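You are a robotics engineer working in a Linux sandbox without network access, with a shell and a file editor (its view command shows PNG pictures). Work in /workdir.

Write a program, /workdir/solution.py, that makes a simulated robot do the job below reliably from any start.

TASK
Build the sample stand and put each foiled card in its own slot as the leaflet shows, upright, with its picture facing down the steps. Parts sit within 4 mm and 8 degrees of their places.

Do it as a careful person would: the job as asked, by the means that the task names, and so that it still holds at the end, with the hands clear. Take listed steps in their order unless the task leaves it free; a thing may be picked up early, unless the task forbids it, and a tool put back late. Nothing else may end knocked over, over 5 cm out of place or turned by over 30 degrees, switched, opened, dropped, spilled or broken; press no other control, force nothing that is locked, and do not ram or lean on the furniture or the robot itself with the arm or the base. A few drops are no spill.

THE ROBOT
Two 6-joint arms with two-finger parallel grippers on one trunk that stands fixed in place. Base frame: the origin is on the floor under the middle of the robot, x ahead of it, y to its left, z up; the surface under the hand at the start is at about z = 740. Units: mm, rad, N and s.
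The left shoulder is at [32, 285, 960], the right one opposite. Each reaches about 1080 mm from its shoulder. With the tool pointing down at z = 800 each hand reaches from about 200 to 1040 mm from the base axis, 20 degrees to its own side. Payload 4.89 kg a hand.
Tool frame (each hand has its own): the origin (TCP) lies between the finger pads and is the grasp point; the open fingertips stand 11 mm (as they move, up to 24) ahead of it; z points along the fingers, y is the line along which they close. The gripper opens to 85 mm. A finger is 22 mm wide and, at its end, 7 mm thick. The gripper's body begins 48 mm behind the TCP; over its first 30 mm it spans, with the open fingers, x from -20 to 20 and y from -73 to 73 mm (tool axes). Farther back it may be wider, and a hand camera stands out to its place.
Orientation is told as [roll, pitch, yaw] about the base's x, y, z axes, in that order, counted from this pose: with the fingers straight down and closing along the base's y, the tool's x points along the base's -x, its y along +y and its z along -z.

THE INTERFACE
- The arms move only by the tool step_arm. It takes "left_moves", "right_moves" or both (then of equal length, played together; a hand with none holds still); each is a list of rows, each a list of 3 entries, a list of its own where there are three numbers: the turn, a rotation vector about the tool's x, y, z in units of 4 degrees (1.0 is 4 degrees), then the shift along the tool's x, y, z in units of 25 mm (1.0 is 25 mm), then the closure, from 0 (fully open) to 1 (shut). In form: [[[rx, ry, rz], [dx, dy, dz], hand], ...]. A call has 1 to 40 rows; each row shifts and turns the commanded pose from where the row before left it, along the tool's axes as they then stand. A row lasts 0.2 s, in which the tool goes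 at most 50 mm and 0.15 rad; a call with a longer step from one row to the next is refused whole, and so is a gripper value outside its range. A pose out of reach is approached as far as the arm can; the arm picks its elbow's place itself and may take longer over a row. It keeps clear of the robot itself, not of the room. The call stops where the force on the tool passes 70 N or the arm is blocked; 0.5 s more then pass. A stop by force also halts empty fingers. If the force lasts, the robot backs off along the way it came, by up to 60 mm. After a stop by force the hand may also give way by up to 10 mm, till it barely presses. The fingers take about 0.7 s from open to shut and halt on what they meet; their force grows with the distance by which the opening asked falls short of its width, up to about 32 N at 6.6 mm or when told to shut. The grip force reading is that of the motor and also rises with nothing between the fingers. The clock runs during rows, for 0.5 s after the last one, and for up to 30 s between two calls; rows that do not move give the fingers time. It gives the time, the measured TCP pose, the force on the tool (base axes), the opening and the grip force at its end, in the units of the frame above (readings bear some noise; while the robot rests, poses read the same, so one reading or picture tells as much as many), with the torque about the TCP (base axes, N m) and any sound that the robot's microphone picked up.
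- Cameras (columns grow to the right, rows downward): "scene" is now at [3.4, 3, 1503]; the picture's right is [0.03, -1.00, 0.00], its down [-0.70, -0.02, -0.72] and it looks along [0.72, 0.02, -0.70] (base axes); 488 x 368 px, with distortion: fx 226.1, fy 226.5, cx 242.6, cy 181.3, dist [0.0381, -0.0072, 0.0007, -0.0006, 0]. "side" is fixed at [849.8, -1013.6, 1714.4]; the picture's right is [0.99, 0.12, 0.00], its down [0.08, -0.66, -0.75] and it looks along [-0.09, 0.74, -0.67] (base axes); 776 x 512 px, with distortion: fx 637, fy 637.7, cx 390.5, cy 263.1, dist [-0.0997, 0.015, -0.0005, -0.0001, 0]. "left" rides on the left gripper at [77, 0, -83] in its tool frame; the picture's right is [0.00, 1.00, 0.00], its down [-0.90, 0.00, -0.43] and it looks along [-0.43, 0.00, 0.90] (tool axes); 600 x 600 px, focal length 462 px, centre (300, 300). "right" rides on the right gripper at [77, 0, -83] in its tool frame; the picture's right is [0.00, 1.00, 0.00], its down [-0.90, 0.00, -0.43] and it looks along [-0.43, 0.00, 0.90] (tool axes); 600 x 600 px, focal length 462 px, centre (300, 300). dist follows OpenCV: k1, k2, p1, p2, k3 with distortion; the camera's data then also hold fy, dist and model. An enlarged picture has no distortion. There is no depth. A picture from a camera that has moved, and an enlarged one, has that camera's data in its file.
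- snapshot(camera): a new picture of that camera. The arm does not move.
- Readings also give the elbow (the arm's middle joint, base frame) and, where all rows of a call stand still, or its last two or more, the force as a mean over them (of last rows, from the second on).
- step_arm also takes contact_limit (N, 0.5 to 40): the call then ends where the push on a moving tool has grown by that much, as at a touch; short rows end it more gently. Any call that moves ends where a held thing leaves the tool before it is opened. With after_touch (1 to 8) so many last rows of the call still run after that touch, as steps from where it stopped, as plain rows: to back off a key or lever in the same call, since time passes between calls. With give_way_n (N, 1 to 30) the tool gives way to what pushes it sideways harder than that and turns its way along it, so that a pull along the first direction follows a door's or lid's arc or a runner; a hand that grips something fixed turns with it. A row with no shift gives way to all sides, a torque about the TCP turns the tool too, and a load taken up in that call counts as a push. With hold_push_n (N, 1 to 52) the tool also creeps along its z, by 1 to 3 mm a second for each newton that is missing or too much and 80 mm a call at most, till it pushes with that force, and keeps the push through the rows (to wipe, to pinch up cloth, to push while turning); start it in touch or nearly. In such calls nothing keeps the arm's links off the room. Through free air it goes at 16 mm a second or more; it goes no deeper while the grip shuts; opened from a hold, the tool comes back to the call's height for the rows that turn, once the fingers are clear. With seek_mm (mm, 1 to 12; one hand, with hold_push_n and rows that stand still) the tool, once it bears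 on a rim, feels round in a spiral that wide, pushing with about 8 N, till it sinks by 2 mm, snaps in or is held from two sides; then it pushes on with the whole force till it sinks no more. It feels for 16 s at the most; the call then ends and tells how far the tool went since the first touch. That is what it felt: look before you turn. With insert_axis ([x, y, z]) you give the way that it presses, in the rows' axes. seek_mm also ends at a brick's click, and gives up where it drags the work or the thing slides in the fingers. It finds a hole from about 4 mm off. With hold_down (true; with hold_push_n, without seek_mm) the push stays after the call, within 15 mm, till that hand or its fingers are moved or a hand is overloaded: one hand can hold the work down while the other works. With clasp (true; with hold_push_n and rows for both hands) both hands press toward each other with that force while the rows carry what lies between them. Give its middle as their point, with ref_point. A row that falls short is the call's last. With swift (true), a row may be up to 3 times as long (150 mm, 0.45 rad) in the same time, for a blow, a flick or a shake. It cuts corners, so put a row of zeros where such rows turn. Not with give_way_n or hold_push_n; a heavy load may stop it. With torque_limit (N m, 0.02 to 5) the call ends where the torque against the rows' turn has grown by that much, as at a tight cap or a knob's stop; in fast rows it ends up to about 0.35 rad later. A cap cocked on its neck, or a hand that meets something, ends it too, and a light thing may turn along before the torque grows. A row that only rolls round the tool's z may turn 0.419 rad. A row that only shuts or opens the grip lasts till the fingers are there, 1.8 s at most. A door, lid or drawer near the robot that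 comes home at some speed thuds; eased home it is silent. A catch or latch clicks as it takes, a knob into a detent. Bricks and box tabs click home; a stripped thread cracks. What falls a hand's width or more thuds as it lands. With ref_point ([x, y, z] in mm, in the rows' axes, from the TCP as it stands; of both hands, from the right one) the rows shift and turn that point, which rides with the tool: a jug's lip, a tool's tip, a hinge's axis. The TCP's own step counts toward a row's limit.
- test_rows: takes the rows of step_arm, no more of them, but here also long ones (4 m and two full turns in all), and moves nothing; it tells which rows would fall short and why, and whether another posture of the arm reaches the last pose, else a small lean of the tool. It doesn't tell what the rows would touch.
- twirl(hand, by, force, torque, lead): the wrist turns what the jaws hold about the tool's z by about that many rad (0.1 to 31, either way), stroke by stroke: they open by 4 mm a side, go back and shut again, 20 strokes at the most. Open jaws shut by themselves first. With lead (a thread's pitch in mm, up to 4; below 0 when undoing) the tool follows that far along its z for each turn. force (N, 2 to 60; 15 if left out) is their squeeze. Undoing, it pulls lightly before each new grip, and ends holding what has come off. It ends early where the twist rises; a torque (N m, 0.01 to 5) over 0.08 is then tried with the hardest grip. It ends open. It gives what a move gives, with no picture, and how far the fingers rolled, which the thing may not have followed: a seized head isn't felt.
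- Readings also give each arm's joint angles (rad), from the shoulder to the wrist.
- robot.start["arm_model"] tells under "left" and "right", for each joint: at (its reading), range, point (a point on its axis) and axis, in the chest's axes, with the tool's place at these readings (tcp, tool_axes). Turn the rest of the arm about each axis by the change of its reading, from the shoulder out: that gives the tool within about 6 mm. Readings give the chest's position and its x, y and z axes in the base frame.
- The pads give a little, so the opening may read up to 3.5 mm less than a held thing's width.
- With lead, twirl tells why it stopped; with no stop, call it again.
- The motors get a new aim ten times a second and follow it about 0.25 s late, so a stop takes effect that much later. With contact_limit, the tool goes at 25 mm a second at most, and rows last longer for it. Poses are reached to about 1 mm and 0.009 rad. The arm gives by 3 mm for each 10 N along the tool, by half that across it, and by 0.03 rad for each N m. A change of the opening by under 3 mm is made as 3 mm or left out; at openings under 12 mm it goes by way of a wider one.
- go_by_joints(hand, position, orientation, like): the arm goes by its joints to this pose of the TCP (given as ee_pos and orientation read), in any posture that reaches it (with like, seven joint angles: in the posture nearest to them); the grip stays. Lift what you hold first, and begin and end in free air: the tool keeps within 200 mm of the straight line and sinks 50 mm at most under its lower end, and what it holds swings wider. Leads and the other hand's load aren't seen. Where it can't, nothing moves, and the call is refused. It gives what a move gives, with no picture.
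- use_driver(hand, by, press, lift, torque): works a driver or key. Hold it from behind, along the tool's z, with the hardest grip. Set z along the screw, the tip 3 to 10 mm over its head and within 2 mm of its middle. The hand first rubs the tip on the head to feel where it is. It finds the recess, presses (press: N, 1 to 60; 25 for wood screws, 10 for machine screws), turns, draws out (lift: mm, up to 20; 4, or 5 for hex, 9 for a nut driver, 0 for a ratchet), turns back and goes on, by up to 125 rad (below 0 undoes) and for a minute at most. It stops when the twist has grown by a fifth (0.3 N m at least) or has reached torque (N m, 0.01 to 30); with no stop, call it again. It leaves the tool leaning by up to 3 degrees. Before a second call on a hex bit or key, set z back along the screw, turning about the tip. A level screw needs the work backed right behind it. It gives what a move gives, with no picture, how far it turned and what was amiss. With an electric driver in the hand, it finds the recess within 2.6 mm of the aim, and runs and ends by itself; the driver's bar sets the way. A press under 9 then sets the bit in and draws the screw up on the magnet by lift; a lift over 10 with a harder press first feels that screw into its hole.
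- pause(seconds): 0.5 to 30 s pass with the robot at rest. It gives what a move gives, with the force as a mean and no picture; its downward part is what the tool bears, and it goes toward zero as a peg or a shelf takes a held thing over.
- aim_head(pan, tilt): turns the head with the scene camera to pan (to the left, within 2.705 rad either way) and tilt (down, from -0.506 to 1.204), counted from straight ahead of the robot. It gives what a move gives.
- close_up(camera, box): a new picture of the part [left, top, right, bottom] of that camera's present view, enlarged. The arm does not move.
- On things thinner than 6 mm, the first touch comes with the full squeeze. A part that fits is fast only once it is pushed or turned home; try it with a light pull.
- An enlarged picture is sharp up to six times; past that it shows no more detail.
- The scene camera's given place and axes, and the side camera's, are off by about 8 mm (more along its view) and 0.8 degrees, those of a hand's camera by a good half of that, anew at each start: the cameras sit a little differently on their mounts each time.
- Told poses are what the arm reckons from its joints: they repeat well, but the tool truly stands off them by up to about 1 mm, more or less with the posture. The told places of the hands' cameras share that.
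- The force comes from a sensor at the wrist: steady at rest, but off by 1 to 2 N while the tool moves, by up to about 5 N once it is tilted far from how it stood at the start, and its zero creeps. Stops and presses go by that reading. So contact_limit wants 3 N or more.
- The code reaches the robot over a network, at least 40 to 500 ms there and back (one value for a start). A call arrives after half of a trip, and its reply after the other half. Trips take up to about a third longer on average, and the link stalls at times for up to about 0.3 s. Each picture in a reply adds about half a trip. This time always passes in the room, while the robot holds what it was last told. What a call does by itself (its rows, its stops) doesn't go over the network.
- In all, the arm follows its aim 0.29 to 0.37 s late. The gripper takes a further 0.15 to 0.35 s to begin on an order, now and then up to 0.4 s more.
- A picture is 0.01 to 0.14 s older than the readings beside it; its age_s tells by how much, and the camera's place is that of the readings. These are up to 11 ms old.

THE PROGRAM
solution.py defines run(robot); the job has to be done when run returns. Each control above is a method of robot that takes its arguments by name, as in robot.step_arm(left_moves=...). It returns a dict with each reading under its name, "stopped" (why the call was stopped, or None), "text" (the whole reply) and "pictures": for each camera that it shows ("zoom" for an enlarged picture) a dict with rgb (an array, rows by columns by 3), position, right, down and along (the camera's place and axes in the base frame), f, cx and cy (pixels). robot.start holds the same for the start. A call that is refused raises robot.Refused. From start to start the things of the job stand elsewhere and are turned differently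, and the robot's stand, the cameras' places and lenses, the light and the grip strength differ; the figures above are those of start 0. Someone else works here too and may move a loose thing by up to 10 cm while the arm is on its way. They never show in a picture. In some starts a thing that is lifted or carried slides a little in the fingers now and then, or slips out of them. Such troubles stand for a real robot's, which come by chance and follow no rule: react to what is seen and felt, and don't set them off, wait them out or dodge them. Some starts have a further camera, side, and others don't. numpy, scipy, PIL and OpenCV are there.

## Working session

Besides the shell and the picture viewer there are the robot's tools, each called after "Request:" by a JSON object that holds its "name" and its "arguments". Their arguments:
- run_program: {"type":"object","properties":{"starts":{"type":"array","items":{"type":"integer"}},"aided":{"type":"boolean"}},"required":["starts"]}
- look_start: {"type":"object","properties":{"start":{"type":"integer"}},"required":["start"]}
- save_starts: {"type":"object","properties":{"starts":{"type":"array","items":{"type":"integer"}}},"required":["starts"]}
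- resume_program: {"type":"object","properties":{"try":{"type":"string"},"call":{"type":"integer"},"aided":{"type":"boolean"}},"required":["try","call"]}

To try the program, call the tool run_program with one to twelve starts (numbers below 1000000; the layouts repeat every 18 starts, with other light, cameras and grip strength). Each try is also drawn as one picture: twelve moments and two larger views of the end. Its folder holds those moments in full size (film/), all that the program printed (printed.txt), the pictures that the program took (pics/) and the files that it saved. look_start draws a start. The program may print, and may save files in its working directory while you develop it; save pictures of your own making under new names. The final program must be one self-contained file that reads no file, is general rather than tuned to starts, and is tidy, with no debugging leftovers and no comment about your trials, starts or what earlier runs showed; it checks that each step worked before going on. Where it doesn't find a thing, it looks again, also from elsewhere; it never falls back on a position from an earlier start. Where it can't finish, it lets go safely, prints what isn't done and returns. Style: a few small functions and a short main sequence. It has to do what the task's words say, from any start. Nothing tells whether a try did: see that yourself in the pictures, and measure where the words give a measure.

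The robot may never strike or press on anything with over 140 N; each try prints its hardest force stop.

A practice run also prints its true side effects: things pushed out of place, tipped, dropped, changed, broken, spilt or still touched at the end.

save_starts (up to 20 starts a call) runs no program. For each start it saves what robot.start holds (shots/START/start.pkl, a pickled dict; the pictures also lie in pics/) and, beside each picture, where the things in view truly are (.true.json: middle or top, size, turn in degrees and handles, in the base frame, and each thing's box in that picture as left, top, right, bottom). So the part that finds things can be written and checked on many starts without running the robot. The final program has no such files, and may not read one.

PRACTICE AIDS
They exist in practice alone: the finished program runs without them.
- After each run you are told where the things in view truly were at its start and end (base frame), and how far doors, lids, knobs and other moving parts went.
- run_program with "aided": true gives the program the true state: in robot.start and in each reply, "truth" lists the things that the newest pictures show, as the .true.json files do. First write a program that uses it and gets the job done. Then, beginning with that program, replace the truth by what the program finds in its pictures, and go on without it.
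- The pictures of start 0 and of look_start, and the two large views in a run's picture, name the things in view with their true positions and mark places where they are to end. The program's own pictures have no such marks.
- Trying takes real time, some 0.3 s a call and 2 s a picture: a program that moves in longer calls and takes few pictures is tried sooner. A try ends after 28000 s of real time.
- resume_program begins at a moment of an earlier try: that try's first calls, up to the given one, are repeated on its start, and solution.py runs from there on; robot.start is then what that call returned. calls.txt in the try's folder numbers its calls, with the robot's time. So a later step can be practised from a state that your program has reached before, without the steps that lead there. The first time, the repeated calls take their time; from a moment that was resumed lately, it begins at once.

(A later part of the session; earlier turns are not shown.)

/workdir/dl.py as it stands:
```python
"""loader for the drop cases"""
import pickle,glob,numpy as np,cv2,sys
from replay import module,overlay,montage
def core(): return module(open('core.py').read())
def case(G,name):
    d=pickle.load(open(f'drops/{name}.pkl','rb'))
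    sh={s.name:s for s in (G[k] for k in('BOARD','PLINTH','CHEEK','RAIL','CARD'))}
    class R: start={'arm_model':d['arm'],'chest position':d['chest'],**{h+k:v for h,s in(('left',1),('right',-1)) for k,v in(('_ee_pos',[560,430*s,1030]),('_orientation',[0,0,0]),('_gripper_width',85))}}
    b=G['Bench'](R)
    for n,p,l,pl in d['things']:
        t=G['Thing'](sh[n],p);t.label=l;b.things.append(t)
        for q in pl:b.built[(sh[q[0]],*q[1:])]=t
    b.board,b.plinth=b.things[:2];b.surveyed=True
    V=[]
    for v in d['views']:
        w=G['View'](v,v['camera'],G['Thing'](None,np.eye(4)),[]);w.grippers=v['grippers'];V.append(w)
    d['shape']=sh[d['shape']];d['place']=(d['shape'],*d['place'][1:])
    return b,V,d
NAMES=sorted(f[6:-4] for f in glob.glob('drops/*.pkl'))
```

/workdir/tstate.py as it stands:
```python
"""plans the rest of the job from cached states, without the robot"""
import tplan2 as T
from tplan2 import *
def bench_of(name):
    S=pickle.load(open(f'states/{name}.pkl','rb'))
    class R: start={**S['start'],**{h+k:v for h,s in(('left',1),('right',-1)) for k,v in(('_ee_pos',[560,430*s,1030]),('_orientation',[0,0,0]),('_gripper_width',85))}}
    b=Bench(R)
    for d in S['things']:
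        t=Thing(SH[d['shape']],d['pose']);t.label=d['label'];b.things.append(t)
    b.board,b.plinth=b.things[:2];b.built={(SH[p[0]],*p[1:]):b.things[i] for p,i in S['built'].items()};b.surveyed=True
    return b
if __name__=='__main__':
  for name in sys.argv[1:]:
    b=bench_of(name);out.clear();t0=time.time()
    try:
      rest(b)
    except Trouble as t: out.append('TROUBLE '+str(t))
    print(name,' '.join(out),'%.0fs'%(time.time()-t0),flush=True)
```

View /workdir/pics/m.png

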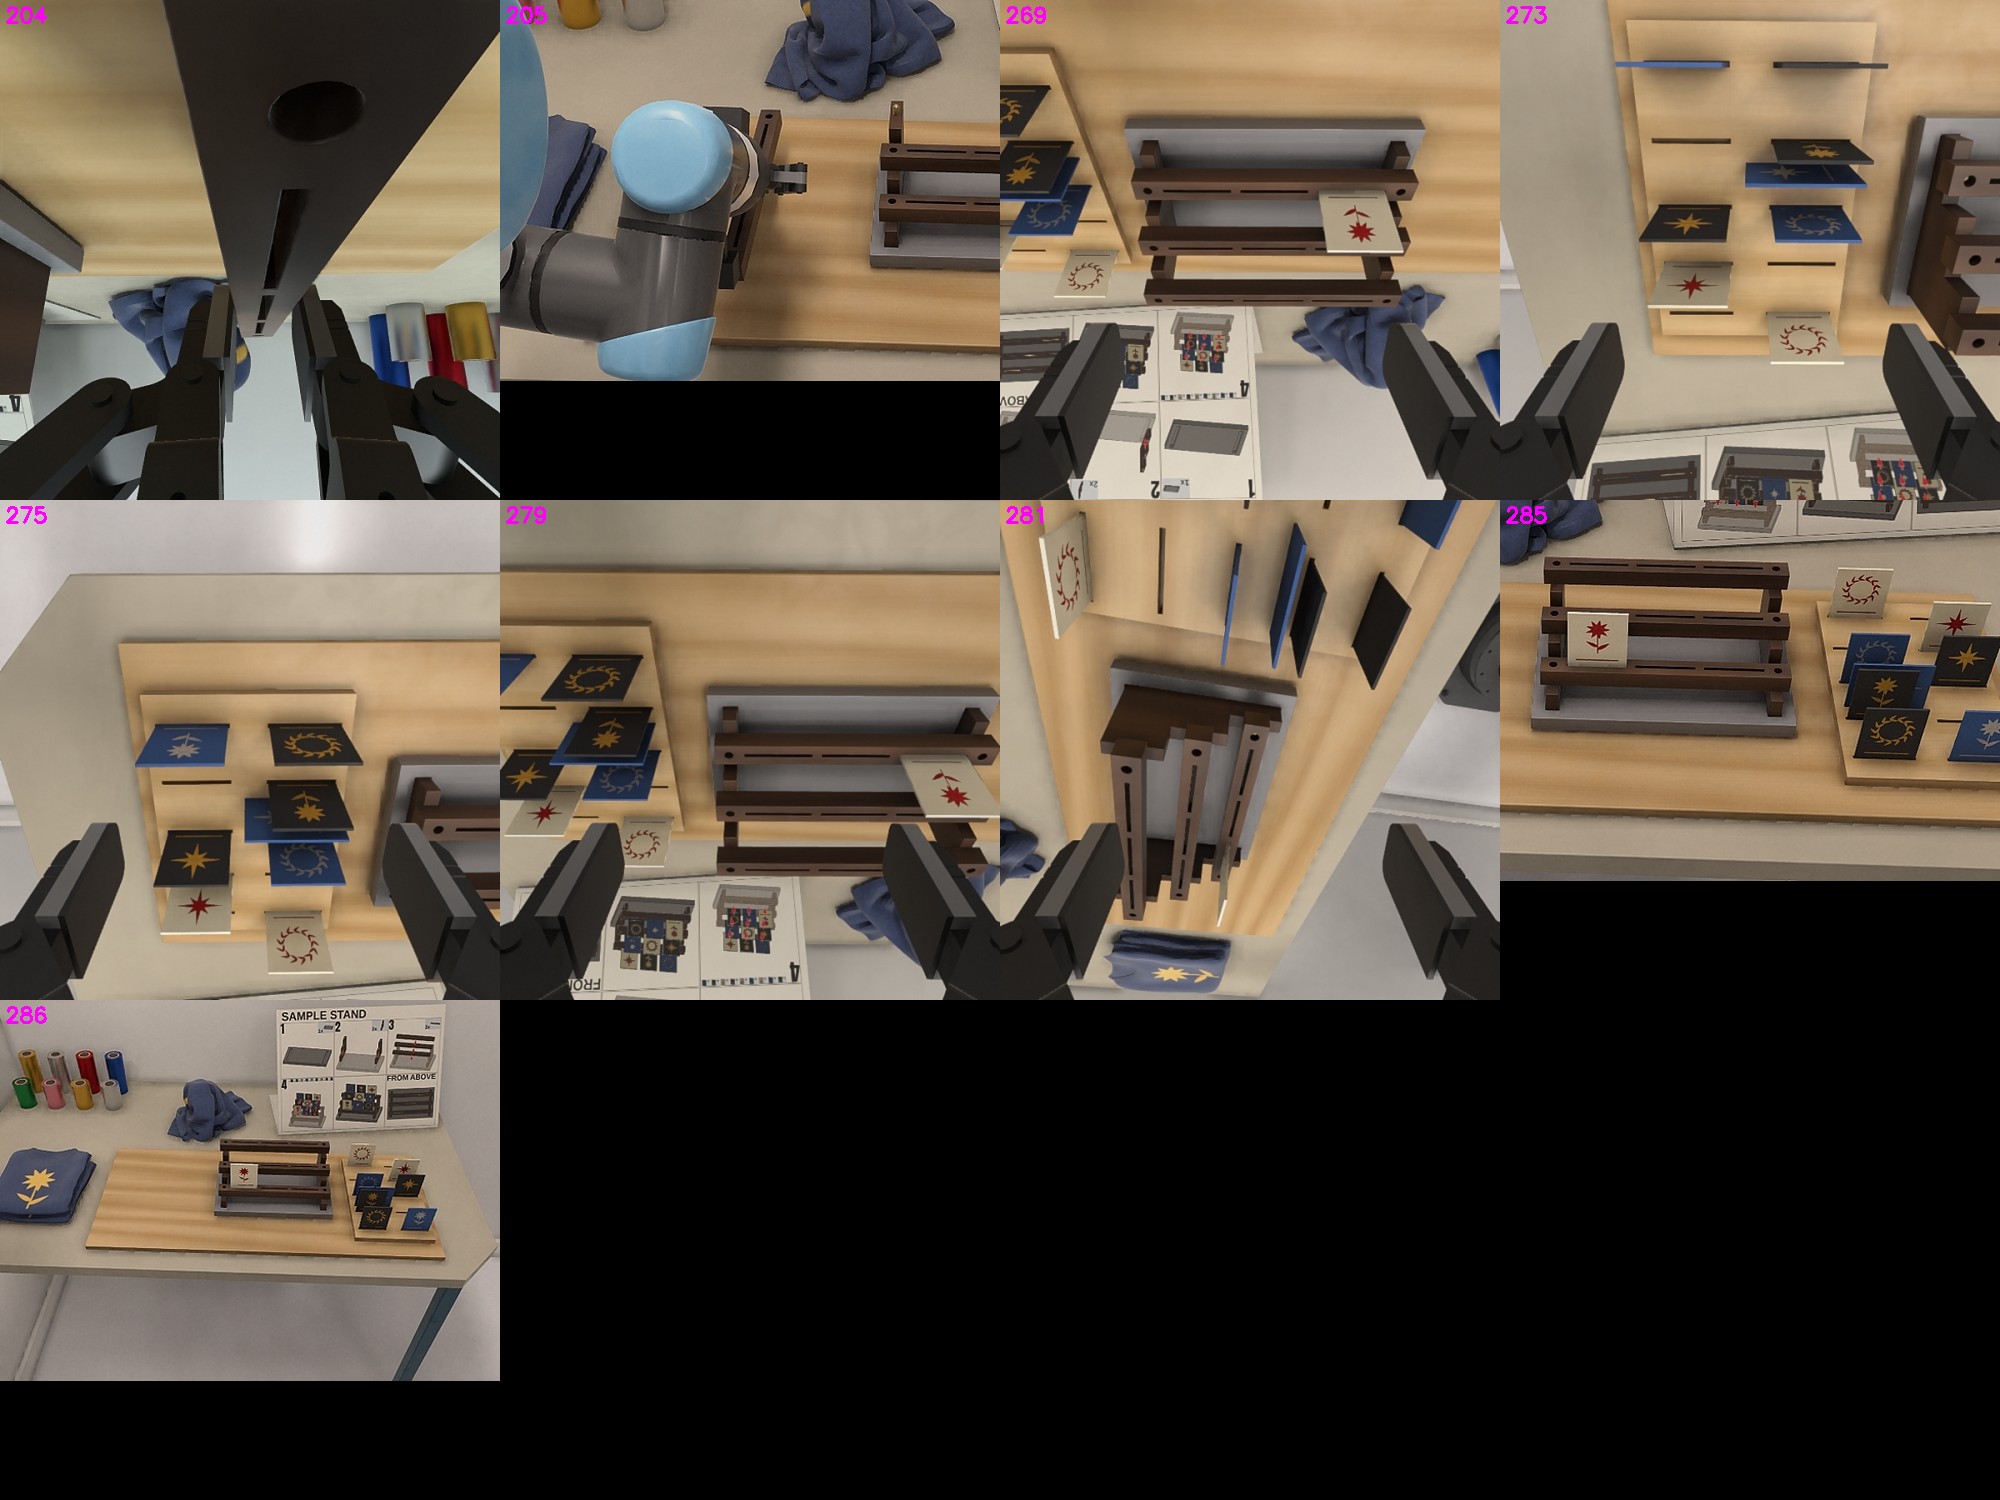

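```bash
cd /workdir && cat tw_4016.txt tw_4022.txt | cut -c1-170; for r in 4021 4013; do echo == $r; grep -n -E "^(Setback|DROP|PLAN|SLID|HANDOVER|Not done|The stand|AGAIN lacking)|FLIPPED|AGAIN card.*normal \[ ?-?0\.[0-8]" runs/048_start$r/printed.txt | cut -c1-200 | tail -n +6 | head -70; done
```

```text
== 4021
140:PLAN card ('cream', 'flower') [ 752.63 -333.06  751.98] right tool z [-0.  0. -1.] x [-0. -1. -0.] tips [ 0.  0. 19.] dir [ 0.  0. -1.] spare 215
158:PLAN card ('blue', 'star') [ 852.75 -246.86  751.19] right tool z [-0.01 -0.   -1.  ] x [ 0.01 -1.    0.  ] tips [ 0.  0. 19.] dir [ 0.  0. -1.] spare 100
177:PLAN card ('black', 'wreath') [ 701.15 -247.25  752.2 ] right tool z [-0.02 -0.   -1.  ] x [ 0. -1.  0.] tips [ 0.  0. 19.] dir [ 0.  0. -1.] spare 243
207:PLAN card ('black', 'star') [ 802.31 -333.09  751.58] right tool z [-0.01  0.13 -0.99] x [-0.   -0.99 -0.13] tips [ 0.  0. 20.] dir [ 0.13  0.   -0.99] spare 167
211:DROP black star card of step 2 row 10 at [  7.72 -23.12 150.06] call 224
213:Setback: practice drop.
230:AGAIN card ('black', 'star') [ 803.83 -126.2   835.99] normal [-0.45  0.03  0.89] up [ 0.89 -0.01  0.45]
231:AGAIN lacking [] built 8
232:PLAN card ('cream', 'wreath') [ 903.47 -247.15  751.57] right tool z [ 0.03  0.   -1.  ] x [ 0.01 -1.   -0.  ] tips [ 0.  0. 19.] dir [ 0.  0. -1.] spare 64
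251:PLAN card ('blue', 'wreath') [ 802.08 -247.18  751.86] right tool z [-0.01  0.38 -0.92] x [-0.01 -0.92 -0.38] tips [ 0.  0. 23.] dir [ 0.38  0.   -0.92] spare 170
269:PLAN card ('black', 'flower') [ 751.29 -247.21  752.14] right tool z [-0.02  0.26 -0.97] x [-0.01 -0.97 -0.26] tips [ 0.  0. 21.] dir [ 0.26  0.   -0.97] spare 212
287:PLAN card ('cream', 'star') [ 854.49 -333.57  750.83] right tool z [ 0.01 -0.   -1.  ] x [-0. -1.  0.] tips [ 0.  0. 19.] dir [ 0.  0. -1.] spare 120
291:DROP cream star card of step 3 row 10 at [  54.16 -125.15  177.16] call 320
293:Setback: practice drop.
329:AGAIN card ('cream', 'star') [ 797.87 -152.91  834.34] normal [ 0.64  0.   -0.77] up [ 0.76 -0.16  0.63]
330:AGAIN card ('black', 'star') [ 800.11 -125.54  832.96] normal [-0.64  0.    0.77] up [0.77 0.   0.64]
331:AGAIN lacking [] built 11
332:SLID False [ 702.5  -333.32  789.77] [ 0.2  -0.06 89.98] -> [ 702.5  -333.32  789.77] [ 0.2  -0.06 89.98] up [ 0. -0.  1.]
336:SLID True [ 797.87 -152.91  834.34] [-50.75   5.94 -96.99] -> [ 799.86 -128.34  834.45] [-50.49   5.92 -96.47] up [ 0.76 -0.15  0.63]
353:AGAIN card ('black', 'star') [ 800.44 -125.59  832.82] normal [-0.64  0.    0.77] up [ 0.77 -0.    0.64]
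354:AGAIN card ('cream', 'star') [ 798.27 -152.86  834.22] normal [ 0.64  0.   -0.77] up [ 0.76 -0.16  0.63]
355:AGAIN lacking [] built 11
356:SLID False [ 702.26 -333.19  789.37] [ 0.21 -0.06 90.07] -> [ 702.26 -333.19  789.37] [ 0.21 -0.06 90.07] up [ 0. -0.  1.]
357:SLID False [ 800.44 -125.59  832.82] [50.27  0.08 89.92] -> [ 800.44 -125.59  832.82] [50.27  0.08 89.92] up [ 0.77 -0.    0.64]
361:SLID True [ 798.27 -152.86  834.22] [-50.74   5.93 -97.18] -> [ 800.96 -138.27  834.49] [-51.16   6.11 -97.27] up [ 0.76 -0.16  0.62]
378:AGAIN card ('black', 'star') [ 799.95 -125.73  833.32] normal [-0.64  0.01  0.77] up [0.77 0.   0.64]
379:AGAIN card ('cream', 'star') [ 798.14 -152.92  834.41] normal [ 0.64 -0.01 -0.77] up [ 0.76 -0.16  0.63]
380:AGAIN lacking [] built 11
381:SLID False [ 702.46 -333.    789.62] [ 0.4  -0.1  90.25] -> [ 702.46 -333.    789.62] [ 0.4  -0.1  90.25] up [ 0.01 -0.    1.  ]
382:SLID False [ 799.95 -125.73  833.32] [50.47  0.5  89.95] -> [ 799.95 -125.73  833.32] [50.47  0.5  89.95] up [0.77 0.   0.64]
387:SLID True [ 798.14 -152.92  834.41] [-50.74   5.7  -97.38] -> [ 666.84 -202.98  755.13] [-51.37   6.38 -84.81] up [0.78 0.   0.62]
444:AGAIN card ('black', 'star') [ 797.82 -124.26  833.06] normal [-0.6   0.02  0.8 ] up [ 0.8  -0.03  0.6 ]
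446:AGAIN lacking [('black', 'wreath')] built 10
447:SLID False [ 702.58 -333.14  789.41] [ 0.34 -0.14 90.14] -> [ 702.58 -333.14  789.41] [ 0.34 -0.14 90.14] up [ 0.01 -0.    1.  ]
451:SLID True [ 797.82 -124.26  833.06] [53.36  0.03 88.02] -> [ 654.59 -124.2   747.97] [ 53.64   0.15 -89.92] up [-0.81 -0.    0.59]
523:AGAIN card ('cream', 'star') [ 747.06 -183.1   765.99] normal [-0.01  0.41 -0.91] up [-1.   -0.03 -0.01]
524:AGAIN card ('black', 'star') [ 720.9  -108.47  766.15] normal [ 0.35 -0.03 -0.94] up [-0.94 -0.01 -0.35]
525:AGAIN card ('blue', 'star') [715.33 -43.36 764.76] normal [ 0.31  0.01 -0.95] up [-0.95  0.04 -0.31]
526:AGAIN card ('cream', 'flower') [717.    18.23 765.08] normal [ 0.32  0.   -0.95] up [-0.94  0.09 -0.32]
527:AGAIN lacking [('black', 'wreath')] built 8
528:PLAN card ('blue', 'flower') [ 702.33 -332.76  751.96] right tool z [-0.  0. -1.] x [ 0. -1. -0.] tips [ 0.  0. 19.] dir [ 0.  0. -1.] spare 264
561:SLID True [ 747.06 -183.1   765.99] [-90.35 -24.4   92.07] -> [ 677.48 -185.49  766.01] [-90.45 -24.47  92.12] up [-1.   -0.03 -0.01]
599:AGAIN card ('black', 'star') [ 720.7  -108.38  766.16] normal [ 0.35 -0.01 -0.94] up [-0.94 -0.01 -0.35]
600:AGAIN card ('blue', 'star') [714.84 -43.26 765.28] normal [ 0.32 -0.   -0.95] up [-0.95  0.03 -0.32]
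601:AGAIN card ('cream', 'flower') [716.93  17.51 766.17] normal [ 0.31 -0.01 -0.95] up [-0.95  0.1  -0.31]
603:AGAIN card ('cream', 'star') [ 686.95 -181.07  753.88] normal [-0.01  0.01 -1.  ] up [-1.    0.04  0.01]
604:AGAIN lacking [('black', 'wreath')] built 8
605:PLAN rail None [648.67 -52.59 761.77] right tool z [ 0.04  0.25 -0.97] x [-0.16 -0.95 -0.26] tips [-0.  4.  9.] dir [-0.26  0.97 -0.  ] spare 266
609:HANDOVER from tips [0. 4. 9.] dir [-0.26  0.97 -0.  ] to left tips [-30.   0.   4.] dir [ 0.13  0.   -0.99]
621:Setback: the rail of step 1 is not in sight or out of reach.
661:AGAIN card ('black', 'star') [ 720.77 -108.67  765.99] normal [ 0.35 -0.01 -0.94] up [-0.94 -0.01 -0.35]
662:AGAIN card ('blue', 'star') [715.   -43.65 764.93] normal [ 0.32 -0.   -0.95] up [-0.95  0.03 -0.32]
663:AGAIN card ('cream', 'flower') [717.41  17.22 766.  ] normal [ 0.3   0.   -0.95] up [-0.95  0.1  -0.3 ]
665:AGAIN card ('cream', 'star') [ 686.95 -181.36  754.22] normal [-0.01  0.03 -1.  ] up [-1.    0.04  0.01]
666:AGAIN lacking [('black', 'wreath')] built 8
667:PLAN rail None [783.49 195.03 751.88] left tool z [ 0. -0. -1.] x [-1. -0. -0.] tips [0. 0. 3.] dir [ 0.  0. -1.] spare 160
678:Setback: the rail of step 1 is not in sight or out of reach.
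722:AGAIN card ('black', 'star') [ 720.44 -108.68  766.05] normal [ 0.35 -0.02 -0.94] up [-0.94 -0.01 -0.35]
723:AGAIN card ('blue', 'star') [714.68 -43.64 764.96] normal [ 0.32  0.01 -0.95] up [-0.95  0.03 -0.32]
724:AGAIN card ('cream', 'flower') [717.21  17.21 766.03] normal [ 0.3   0.   -0.95] up [-0.95  0.1  -0.3 ]
726:AGAIN card ('cream', 'star') [ 686.71 -181.44  754.11] normal [-0.01  0.02 -1.  ] up [-1.    0.04  0.01]
727:AGAIN lacking [('black', 'wreath')] built 8
728:PLAN rail None [782.63 195.63 752.14] left tool z [-0.  0. -1.] x [-1.  0.  0.] tips [0. 0. 3.] dir [ 0.  0. -1.] spare 160
730:Setback: the rail is not where it was.
731:Not done: rail of step 1, cream flower card of step 1, blue star card of step 1, black wreath card of step 1, black star card of step 2, cream star card of step 3
== 4013
151:AGAIN lacking [] built 3
152:PLAN rail None [787.32 228.11 752.25] left tool z [ 0.13 -0.01 -0.99] x [-0.99  0.   -0.13] tips [-0.  0.  4.] dir [-0.13  0.   -0.99] spare 203
170:PLAN rail None [802.34 184.9  752.22] right tool z [ 0.38  0.   -0.92] x [-0.92  0.   -0.38] tips [0. 0. 7.] dir [ 0.38  0.   -0.92] spare 39
188:PLAN card ('cream', 'flower') [ 753.91 -333.7   752.48] right tool z [ 0.01 -0.01 -1.  ] x [-0.01 -1.    0.01] tips [ 0.  0. 19.] dir [ 0.  0. -1.] spare 220
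207:PLAN card ('blue', 'star') [ 853.04 -247.22  751.6 ] right tool z [ 0.02 -0.   -1.  ] x [ 0. -1.  0.] tips [ 0.  0. 19.] dir [ 0.  0. -1.] spare 110
225:PLAN card ('black', 'wreath') [ 702.09 -247.6   751.88] right tool z [-0.01 -0.01 -1.  ] x [-0.   -1.    0.01] tips [ 0.  0. 19.] dir [ 0.  0. -1.] spare 246
243:PLAN card ('black', 'star') [ 802.61 -333.17  752.03] right tool z [-0.01  0.13 -0.99] x [ 0.   -0.99 -0.13] tips [ 0.  0. 20.] dir [ 0.13  0.   -0.99] spare 167
248:DROP black star card of step 2 row 5 at [   5.39 -166.41  149.73] call 246
250:Setback: practice drop.
283:AGAIN lacking [('black', 'star')] built 8
284:PLAN card ('cream', 'wreath') [ 904.3  -247.47  751.69] right tool z [ 0.04 -0.   -1.  ] x [ 0.01 -1.    0.  ] tips [ 0.  0. 19.] dir [ 0.  0. -1.] spare 68
303:PLAN card ('blue', 'flower') [ 702.25 -333.52  752.23] right tool z [-0.01 -0.   -1.  ] x [ 0. -1.  0.] tips [ 0.  0. 19.] dir [ 0.  0. -1.] spare 263
307:DROP blue flower card of step 2 row 7 at [  -3.22 -147.35  149.74] call 298
309:Setback: practice drop.
372:AGAIN card ('blue', 'flower') [ 786.67 -222.31  797.42] normal [-0.86  0.02  0.52] up [ 0.52 -0.01  0.86]
374:AGAIN lacking [('black', 'star')] built 9
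375:PLAN card ('black', 'flower') [ 751.75 -247.12  752.14] right tool z [-0.01  0.26 -0.97] x [-0.   -0.97 -0.26] tips [ 0.  0. 30.] dir [ 0.26  0.   -0.97] spare 211
393:PLAN card ('cream', 'star') [ 853.47 -333.17  752.49] right tool z [ 0.01  0.   -1.  ] x [-0. -1. -0.] tips [ 0.  0. 19.] dir [ 0.  0. -1.] spare 119
415:SLID True [ 786.67 -222.31  797.42] [31.15  0.16 88.8 ] -> [ 786.81 -230.79  798.57] [31.26  0.46 88.83] up [ 0.52 -0.    0.85]
465:AGAIN card ('blue', 'flower') [ 786.72 -227.43  796.77] normal [-0.84  0.07  0.54] up [ 0.54 -0.05  0.84]
466:AGAIN lacking [('black', 'star'), ('blue', 'wreath')] built 11
467:PLAN card ('blue', 'flower') [ 766.48 -225.39  765.27] right tool z [-0.37  0.65 -0.66] x [-0.4  -0.76 -0.52] tips [ 0.  0. 69.] dir [ 0.61  0.   -0.79] spare 32
471:Setback: the fingers met something beside the card.
505:AGAIN card ('blue', 'flower') [ 786.2  -226.01  796.32] normal [-0.83  0.04  0.56] up [ 0.56 -0.02  0.83]
507:AGAIN lacking [('blue', 'wreath')] built 11
508:PLAN card ('blue', 'flower') [ 765.2  -225.09  765.27] right tool z [-0.41  0.63 -0.66] x [-0.38 -0.78 -0.5 ] tips [ 0.  0. 69.] dir [ 0.61  0.   -0.79] spare 17
512:Setback: the card is not in the grip.
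547:AGAIN card ('blue', 'flower') [ 786.44 -225.72  796.26] normal [-0.83  0.02  0.56] up [ 0.56 -0.01  0.83]
549:AGAIN lacking [('blue', 'wreath')] built 11
550:PLAN card ('blue', 'flower') [ 765.39 -225.37  765.23] right tool z [-0.43  0.62 -0.66] x [-0.36 -0.79 -0.5 ] tips [ 0.  0. 69.] dir [ 0.61  0.   -0.79] spare 11
554:Setback: the card is not in the grip.
584:AGAIN card ('blue', 'flower') [ 788.2  -225.89  796.7 ] normal [-0.84  0.    0.54] up [0.54 0.   0.84]
586:AGAIN lacking [('blue', 'wreath')] built 11
587:PLAN card ('blue', 'flower') [ 768.02 -225.9   765.1 ] right tool z [-0.43  0.61 -0.67] x [-0.33 -0.79 -0.51] tips [ 0.  0. 69.] dir [ 0.61  0.   -0.79] spare 12
591:Setback: the card is not in the grip.
593:Not done: black star card of step 2, blue flower card of step 2, blue wreath card of step 3
```

```bash
cd /workdir && sleep 200; cat tw_4016.txt tw_4022.txt | cut -c1-170; cat topts.py; sed -n 1,60p tplan2.py; grep -n "def drags" -A28 core_v10.py
```

```text
163 AGAIN ('blue', 'star') [ 902.88 -247.75  787.84] n [-1.    0.    0.01] up [0.01 0.   1.  ] ['0.30', '0.00', '-0.22', '0.00']
163 AGAIN ('black', 'wreath') [ 752.2  -247.78  788.95] n [-1.    0.    0.01] up [0.01 0.   1.  ] ['0.40', '0.00', '-0.20', '0.00']
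163 AGAIN ('black', 'flower') [ 802.02 -247.91  789.25] n [-1.    0.01  0.01] up [0.01 0.   1.  ] ['0.32', '0.00', '0.03', '0.00']
163 AGAIN ('blue', 'wreath') [ 852.49 -247.77  788.5 ] n [-1.    0.01  0.01] up [ 0.01 -0.    1.  ] ['0.44', '0.00', '-0.16', '0.00']
163 AGAIN ('blue', 'flower') [ 752.35 -333.55  788.87] n [-1.   -0.    0.01] up [ 0.01 -0.01  1.  ] ['0.33', '0.00', '0.03', '0.00']
163 AGAIN ('black', 'star') [ 852.48 -333.84  787.94] n [-1.   -0.01  0.01] up [ 0.01 -0.    1.  ] ['0.28', '0.00', '-0.19', '0.00']
163 AGAIN ('cream', 'flower') [ 802.51 -333.76  789.53] n [-1.    0.01 -0.  ] up [-0.  0.  1.] ['0.37', '0.00', '-0.04', '0.00']
163 AGAIN ('cream', 'wreath') [ 952.54 -247.9   789.1 ] n [-1.   -0.02  0.01] up [0.01 0.   1.  ] ['0.44', '0.00', '-0.23', '0.00']
163 AGAIN ('cream', 'star') [ 903.73 -333.91  787.83] n [-1.    0.01 -0.02] up [-0.02  0.    1.  ] ['0.29', '0.00', '-0.24', '0.00']
STATE before 136 after 163
210 AGAIN ('blue', 'star') [ 902.81 -247.78  787.99] n [-1.    0.01  0.01] up [0.01 0.   1.  ] ['0.28', '0.00', '-0.20', '0.00']
210 AGAIN ('black', 'wreath') [ 752.15 -247.97  789.03] n [-1.    0.    0.01] up [0.01 0.   1.  ] ['0.46', '0.00', '-0.16', '0.00']
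210 AGAIN ('black', 'flower') [ 801.78 -248.01  789.55] n [-1.    0.01  0.01] up [0.01 0.   1.  ] ['0.33', '0.00', '0.04', '0.00']
210 AGAIN ('blue', 'wreath') [ 852.41 -247.85  789.06] n [-1.    0.    0.01] up [ 0.01 -0.    1.  ] ['0.46', '0.00', '-0.20', '0.00']
210 AGAIN ('blue', 'flower') [ 752.19 -333.92  789.01] n [-1.   -0.    0.01] up [ 0.01 -0.01  1.  ] ['0.33', '0.00', '0.02', '0.00']
210 AGAIN ('black', 'star') [ 852.6  -334.03  788.18] n [-1.   -0.01  0.01] up [ 0.01 -0.    1.  ] ['0.27', '0.00', '-0.19', '0.00']
210 AGAIN ('cream', 'flower') [ 802.74 -334.    789.86] n [-1.    0.02 -0.01] up [-0.01  0.01  1.  ] ['0.36', '0.00', '-0.06', '0.00']
210 AGAIN ('cream', 'wreath') [ 952.11 -247.96  789.82] n [-1.   -0.01  0.02] up [0.02 0.   1.  ] ['0.42', '0.00', '-0.24', '0.00']
210 AGAIN ('cream', 'star') [ 904.08 -334.12  788.01] n [-1.    0.01 -0.02] up [-0.02  0.    1.  ] ['0.27', '0.00', '-0.25', '0.00']
STATE before 183 after 210
257 AGAIN ('blue', 'star') [ 902.96 -247.84  787.73] n [-1.    0.    0.01] up [0.01 0.   1.  ] ['0.30', '0.00', '-0.20', '0.00']
257 AGAIN ('black', 'wreath') [ 752.13 -247.9   789.01] n [-1.    0.    0.01] up [0.01 0.   1.  ] ['0.46', '0.00', '-0.16', '0.00']
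257 AGAIN ('black', 'flower') [ 801.82 -248.02  789.41] n [-1.    0.01  0.01] up [0.01 0.01 1.  ] ['0.31', '0.00', '0.01', '0.00']
257 AGAIN ('blue', 'wreath') [ 852.41 -247.88  789.06] n [-1.    0.01  0.01] up [0.01 0.   1.  ] ['0.45', '0.00', '-0.17', '0.00']
257 AGAIN ('blue', 'flower') [ 752.07 -333.77  789.13] n [-1.   -0.    0.01] up [ 0.01 -0.01  1.  ] ['0.32', '0.00', '0.02', '0.00']
257 AGAIN ('black', 'star') [ 852.36 -334.07  788.41] n [-1.   -0.01  0.01] up [ 0.01 -0.    1.  ] ['0.27', '0.00', '-0.19', '0.00']
257 AGAIN ('cream', 'flower') [ 802.65 -334.    790.03] n [-1.    0.01 -0.01] up [-0.01  0.01  1.  ] ['0.34', '0.00', '-0.09', '0.00']
257 AGAIN ('cream', 'wreath') [ 951.99 -248.01  789.95] n [-1.   -0.01  0.01] up [ 0.01 -0.    1.  ] ['0.43', '0.00', '-0.22', '0.00']
257 AGAIN ('cream', 'star') [ 903.77 -334.23  788.1 ] n [-1.    0.01 -0.02] up [-0.02  0.    1.  ] ['0.28', '0.00', '-0.24', '0.00']
STATE before 230 after 257
302 SEAT ('cream', 'flower') ['0.50', '0.00', '0.03', '0.00']
324 SEAT ('blue', 'star') ['0.42', '0.00', '-0.20', '0.00']
346 SEAT ('black', 'wreath') ['0.53', '0.00', '-0.19', '0.00']
368 SEAT ('black', 'star') ['0.36', '0.00', '-0.20', '0.00']
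390 SEAT ('cream', 'wreath') ['0.47', '0.00', '-0.20', '0.00']
412 SEAT ('blue', 'flower') ['0.28', '0.00', '-0.04', '0.00']
434 SEAT ('blue', 'wreath') ['0.44', '0.00', '-0.17', '0.00']
464 AGAIN ('cream', 'star') [ 903.17 -333.72  789.68] n [-1.    0.   -0.02] up [-0.02  0.    1.  ] ['0.34', '0.00', '-0.25', '0.00']
464 AGAIN ('black', 'flower') [ 871.97 -221.05  765.06] n [ 0.02 -0.01 -1.  ] up [-0.03 -1.    0.01] ['0.00', '-0.30', '0.00', '-0.37']
STATE before 445 after 464
494 AGAIN ('blue', 'flower') [ 860.74 -109.87  857.34] n [-1.   -0.   -0.06] up [-0.06 -0.    1.  ] ['0.30', '-0.35', '0.04', '-0.16']
494 AGAIN ('black', 'flower') [ 871.96 -221.16  764.8 ] n [ 0.02 -0.   -1.  ] up [-0.03 -1.    0.  ] ['0.00', '-0.31', '0.00', '-0.31']
494 AGAIN ('cream', 'star') [ 906.45 -223.81  800.99] n [-1.    0.    0.01] up [0.01 0.   1.  ] ['0.40', '0.00', '-0.22', '0.00']
STATE before 475 after 494
516 SEAT ('cream', 'star') ['0.40', '0.00', '-0.23', '0.00']
541 AGAIN ('black', 'flower') [ 764.59 -287.52  764.6 ] n [-0.  0. -1.] up [-0.05 -1.   -0.  ] ['0.00', '-0.18', '0.00', '-0.24']
STATE before 522 after 541
565 AGAIN ('black', 'flower') [ 753.91 -294.22  764.7 ] n [ 0.    0.01 -1.  ] up [-0.31 -0.95 -0.01] ['0.00', '-0.32', '0.00', '-0.30']
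STATE before 546 after 565
591 AGAIN ('black', 'flower') [ 748.33 -292.87  764.5 ] n [ 0.  0. -1.] up [-0.72 -0.69 -0.01] ['0.00', '-0.28', '0.00', '-0.25']
STATE before 572 after 591
615 AGAIN ('black', 'flower') [ 749.15 -299.47  764.48] n [ 0.01  0.01 -1.  ] up [-0.64 -0.77 -0.01] ['0.00', '-0.24', '0.00', '-0.24']
STATE before 596 after 615
143 AGAIN ('black', 'star') [ 802.57 -333.76  789.31] n [-1.   -0.01  0.02] up [ 0.02 -0.    1.  ] ['0.38', '0.00', '-0.20', '0.00']
143 AGAIN ('blue', 'wreath') [ 802.45 -247.7   789.7 ] n [-1.   -0.    0.01] up [ 0.01 -0.    1.  ] ['0.47', '0.00', '-0.14', '0.00']
143 AGAIN ('black', 'wreath') [ 702.26 -247.64  789.6 ] n [-1.    0.01  0.01] up [0.01 0.   1.  ] ['0.43', '0.00', '-0.15', '0.00']
143 AGAIN ('black', 'flower') [ 752.24 -247.68  789.61] n [-1.    0.01  0.01] up [0.01 0.   1.  ] ['0.33', '0.00', '0.04', '0.00']
143 AGAIN ('cream', 'wreath') [ 902.79 -247.84  788.86] n [-1.   -0.01 -0.03] up [-0.03 -0.    1.  ] ['0.46', '0.00', '-0.19', '0.00']
143 AGAIN ('blue', 'flower') [ 702.41 -333.59  789.71] n [-1.    0.    0.01] up [ 0.01 -0.    1.  ] ['0.36', '0.00', '0.03', '0.00']
143 AGAIN ('blue', 'star') [ 852.94 -247.65  788.86] n [-1.    0.    0.01] up [0.01 0.   1.  ] ['0.34', '0.00', '-0.20', '0.00']
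143 AGAIN ('cream', 'flower') [ 752.97 -333.8   789.89] n [-1.    0.01 -0.01] up [-0.01  0.01  1.  ] ['0.39', '0.00', '-0.02', '0.00']
143 AGAIN ('cream', 'star') [ 853.87 -334.02  789.13] n [-1.    0.01 -0.02] up [-0.02 -0.    1.  ] ['0.27', '0.00', '-0.26', '0.00']
STATE before 117 after 143
169 AGAIN ('black', 'star') [ 802.14 -333.34  789.27] n [-1.   -0.01  0.02] up [ 0.02 -0.    1.  ] ['0.27', '0.00', '-0.17', '0.00']
169 AGAIN ('blue', 'wreath') [ 802.37 -247.59  789.77] n [-1.    0.    0.01] up [ 0.01 -0.    1.  ] ['0.47', '0.00', '-0.12', '0.00']
169 AGAIN ('black', 'wreath') [ 702.05 -247.59  789.95] n [-1.    0.01  0.02] up [0.02 0.01 1.  ] ['0.42', '0.00', '-0.19', '0.00']
169 AGAIN ('black', 'flower') [ 751.94 -247.6   789.82] n [-1.    0.01  0.02] up [0.02 0.   1.  ] ['0.28', '0.00', '0.04', '0.00']
169 AGAIN ('cream', 'wreath') [ 902.21 -247.73  789.08] n [-1.   -0.01 -0.03] up [-0.03 -0.    1.  ] ['0.41', '0.00', '-0.15', '0.00']
169 AGAIN ('blue', 'flower') [ 702.36 -333.29  789.84] n [-1.    0.    0.01] up [ 0.01 -0.    1.  ] ['0.36', '0.00', '0.03', '0.00']
169 AGAIN ('blue', 'star') [ 852.69 -247.55  789.  ] n [-1.    0.    0.01] up [0.01 0.   1.  ] ['0.31', '0.00', '-0.19', '0.00']
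169 AGAIN ('cream', 'flower') [ 752.86 -333.55  790.5 ] n [-1.    0.01 -0.01] up [-0.01  0.01  1.  ] ['0.40', '0.00', '-0.04', '0.00']
169 AGAIN ('cream', 'star') [ 853.66 -333.76  789.11] n [-1.    0.01 -0.02] up [-0.02  0.    1.  ] ['0.28', '0.00', '-0.26', '0.00']
STATE before 143 after 169
196 AGAIN ('black', 'star') [ 802.5  -333.65  789.21] n [-1.   -0.01  0.02] up [ 0.02 -0.    1.  ] ['0.25', '0.00', '-0.19', '0.00']
196 AGAIN ('blue', 'wreath') [ 802.68 -247.58  789.93] n [-1.  0.  0.] up [0. 0. 1.] ['0.47', '0.00', '-0.16', '0.00']
196 AGAIN ('black', 'wreath') [ 702.24 -247.53  789.93] n [-1.    0.    0.01] up [0.01 0.   1.  ] ['0.44', '0.00', '-0.17', '0.00']
196 AGAIN ('black', 'flower') [ 752.5  -247.56  789.92] n [-1.    0.    0.01] up [0.01 0.   1.  ] ['0.37', '0.00', '0.02', '0.00']
196 AGAIN ('cream', 'wreath') [ 903.36 -247.65  789.03] n [-1.   -0.01 -0.04] up [-0.04 -0.    1.  ] ['0.43', '0.00', '-0.19', '0.00']
196 AGAIN ('blue', 'flower') [ 702.42 -333.39  790.07] n [-1.    0.    0.01] up [ 0.01 -0.    1.  ] ['0.36', '0.00', '0.05', '0.00']
196 AGAIN ('blue', 'star') [ 853.1  -247.57  788.77] n [-1.    0.    0.01] up [0.01 0.   1.  ] ['0.34', '0.00', '-0.19', '0.00']
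196 AGAIN ('cream', 'flower') [ 753.1  -333.72  790.86] n [-1.    0.01 -0.02] up [-0.02  0.01  1.  ] ['0.36', '0.00', '-0.08', '0.00']
196 AGAIN ('cream', 'star') [ 853.86 -333.87  789.01] n [-1.    0.01 -0.02] up [-0.02  0.    1.  ] ['0.30', '0.00', '-0.25', '0.00']
STATE before 169 after 196
import sys
from tstate import *
for name in sys.argv[1:]:
    b=bench_of(name)
    for c in b.loose(CARD):
        if abs(c.pose[2,2])>0.9: continue
        print(name,c.label,apply(c.pose,CARD.middle).round(1),'normal',c.pose[:3,1].round(2),'up',c.pose[:3,2].round(2),'plinth',b.plinth.pose[:3,3].round(),'built',len(b.built))
        for f in (scoops,pokes,drags):
            t0=time.time();o=list(itertools.islice(f(b,c),2))
            print(' ',f.__name__,'%.0fs'%(time.time()-t0),[(w[0].name,w[1],apply(w[2][0],(0,0,23)).round(),w[2][0][:3,2].round(1),w[2][0][:3,1].round(1),apply(w[2][-1],(0,0,23)).round()) if f is not scoops else w[0].name for w in o])
"""plans the rest of the job on the drop cases, without the robot"""
from dl import *
import time
G=core();globals().update({k:v for k,v in G.items() if not k.startswith('__')})
np.set_printoptions(precision=2,suppress=True,linewidth=150)
SH={s.name:s for s in (BOARD,PLINTH,CHEEK,RAIL,CARD)}
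def load(name):
    b,V,d=case(G,name);F=pickle.load(open(f'found/{name}.pkl','rb'))
    if d['shape'] is not CARD:
        b.things=[t for t in b.things if t not in b.loose(CHEEK,RAIL)]
        F=[f for f in F if f[0] in('cheek','rail') and all(apart(f[1],t.pose)[0]>3 for t in b.built.values())]
    for n,p,l in F:
        t=Thing(SH[n],p);t.label=l;b.things.append(t)
    return b,d
def H(hold): 
    tip=apply(hold,(0,0,24));return '(%.0f,%.0f,%.0f d%.1f,%.1f,%.1f)'%(*tip,*hold[:3,2])
out=[]
def pk(bench,part,hand,hold,tool):
    odd=hold[2,2]>-0.7 or tool[2,2]>-0.7 or not level(bench,part) or apply(hold,(0,0,24))[2]>40
    out.append('%s:%s'%(part.shape.name[:2],hand.name[0])+(H(hold)+'tilt%.0f'%np.degrees(np.arccos(-tool[2,2])) if odd else ''))
    part.pose=part.grasped=inv(hold);part.holder=hand
def sd(bench,part,spot): out.append('[stage %.0f %.0f]'%tuple(spot[:2,3]));part.pose=spot;part.holder=None
def sp(bench,part,place): part.pose=seat(bench,place);part.holder=None;bench.built[place]=part;out.append('|')
def ho(bench,part,taker,hold): out.append('HO'+taker.name[0]+H(hold));part.pose=part.grasped=inv(hold);part.holder=taker
def sc(bench,part,hand,hold,tool):
    out.append('SCOOP'+hand.name[0]+H(hold)+str(tool[:3,2])+str(tool[:3,0]));part.pose=part.grasped=inv(hold);part.holder=hand
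def sl(bench,card):
    for hand,opening,path in itertools.chain(pokes(bench,card) if abs(card.pose[2,1])<0.9945 else (),drags(bench,card)):
        card.pose=path[-1]@inv(path[0])@card.pose;q=inv(bench.board.pose)@card.pose;m=apply(q,CARD.middle)
        out.append('from %s z %s'%(np.round(apply(inv(bench.board.pose),path[0][:3,3])),path[0][:3,2]));out.append('SLIDE%s op%d turn%.0f to %s up %s'%(hand.name[0],opening,sum(spin_of(b@inv(a))[2] for a,b in zip(path,path[1:])),np.round(m),q[:3,2]))
        z=25 if m[1]<-185 and m[0]>-125 else 13
        card.pose=bench.board.pose@frame((m[0],m[1],z),(0,0,np.sign(q[2,1])),q[:3,2])@shift(*-CARD.middle)
        return True
    return False
def rest(b,stop=lambda todo:False):
    n=0
    while (todo:=b.todo()) and not stop(todo):
        if not any(fill(b,p) for p in todo if p[0] is todo[0][0]):
            n+=1
            if todo[0][0] is not CARD or n>3 or not any(sl(b,c) for c in b.loose(CARD)): out.append('LEFT '+str([describe(p) for p in todo[:3]]));break
G.update(scoop=sc,pick=pk,set_down=sd,seat_part=sp,hand_over=ho)
if __name__=='__main__':
  for name in [n for n in NAMES if len(sys.argv)<2 or any(n.startswith(a) for a in sys.argv[1:])]:
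    b,d=load(name);out.clear();t0=time.time()
    try:
      rest(b,lambda todo:todo[0][0] is CARD and d['shape'] is not CARD)
    except Trouble as t: out.append('TROUBLE '+str(t))
    print(name,' '.join(out),'%.0fs'%(time.time()-t0),flush=True)
1120:def drags(bench, card):
1121-    """The hand, its opening and its way for each means to drag a lying card to the rack's or the board's front."""
1122-    others, board, middle = bench.obstacles([card]), bench.board.pose, apply(card.pose, CARD.middle)
1123-    _, y, z = apply(inv(board), middle)
1124-    front, lanes, lying = -149, (y, y - 50, y + 50), card.pose
1125-    now = shift(*middle) @ turn(z=heading(card.pose[:2, 2]))
1126-    spots = [(0, 0), (25, 0), (-25, 0), (0, 16), (0, -16)]
1127-    on_rack = [spot for spot in spots if (abs(apply(inv(board) @ now, (*spot, 0))[:2] - RACK) < (128, 83)).all()]
1128-    if on_rack:   # pressed there, it lies flat on the rack even if it hangs over the edge
1129-        now, z = shift(z=25 - z) @ now, 25
1130-        front, lanes, lying = -114, (-265, -300, -230), now @ frame((-37.5, 0, 0), (0, 0, 1), (1, 0, 0))
1131-    presses = [(spot, yaw) for spot in on_rack or spots for yaw in (90, -90, 0, 180) if not spot[yaw % 180 == 0]]
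1132-    for (spot, yaw), lean, lane, hand in itertools.product(presses, (0, 90, -90, 180), lanes, bench.nearest(middle)):
1133-        opening = 48 if yaw % 180 else 30
1134-        press = shift(*spot, fingertip(opening) + 2) @ turn(z=yaw) @ DOWN
1135-        start, goal = now @ press, board @ shift(front + norm(spot), lane, z) @ turn(z=180 + lean) @ press
1136-        load = gripper(opening) + [(inv(start) @ shift(z=2) @ lying, CARD.boxes)]
1137-        for path in itertools.islice(paths(hand, start, goal), 3 * (min(map(hand.spare, (start, goal))) > 10)):
1138-            if abs(lane) < 335 and free(path, load, others, 0):
1139-                yield hand, opening, path
1140-
1141-
1142-def pokes(bench, card):
1143-    """The hand, its opening and its way for each means to push a tilted card, high up, off what it leans on."""
1144-    others, board = bench.obstacles([card]), bench.board.pose
1145-    downhill = card.pose[:2, 1] * np.sign(card.pose[2, 1]) / norm(card.pose[:2, 1])
1146-    spots = [card.pose @ rim(lean) @ shift(along) for lean in (0, 90, -90, 180) for along in (0, 20, -20)]
1147-    spots = sorted((spot for spot in spots if spot[:2, 2] @ downhill > -0.3), key=lambda spot: -spot[2, 3])
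1148-    for spot, length, lean, yaw, z, hand in itertools.product(
```

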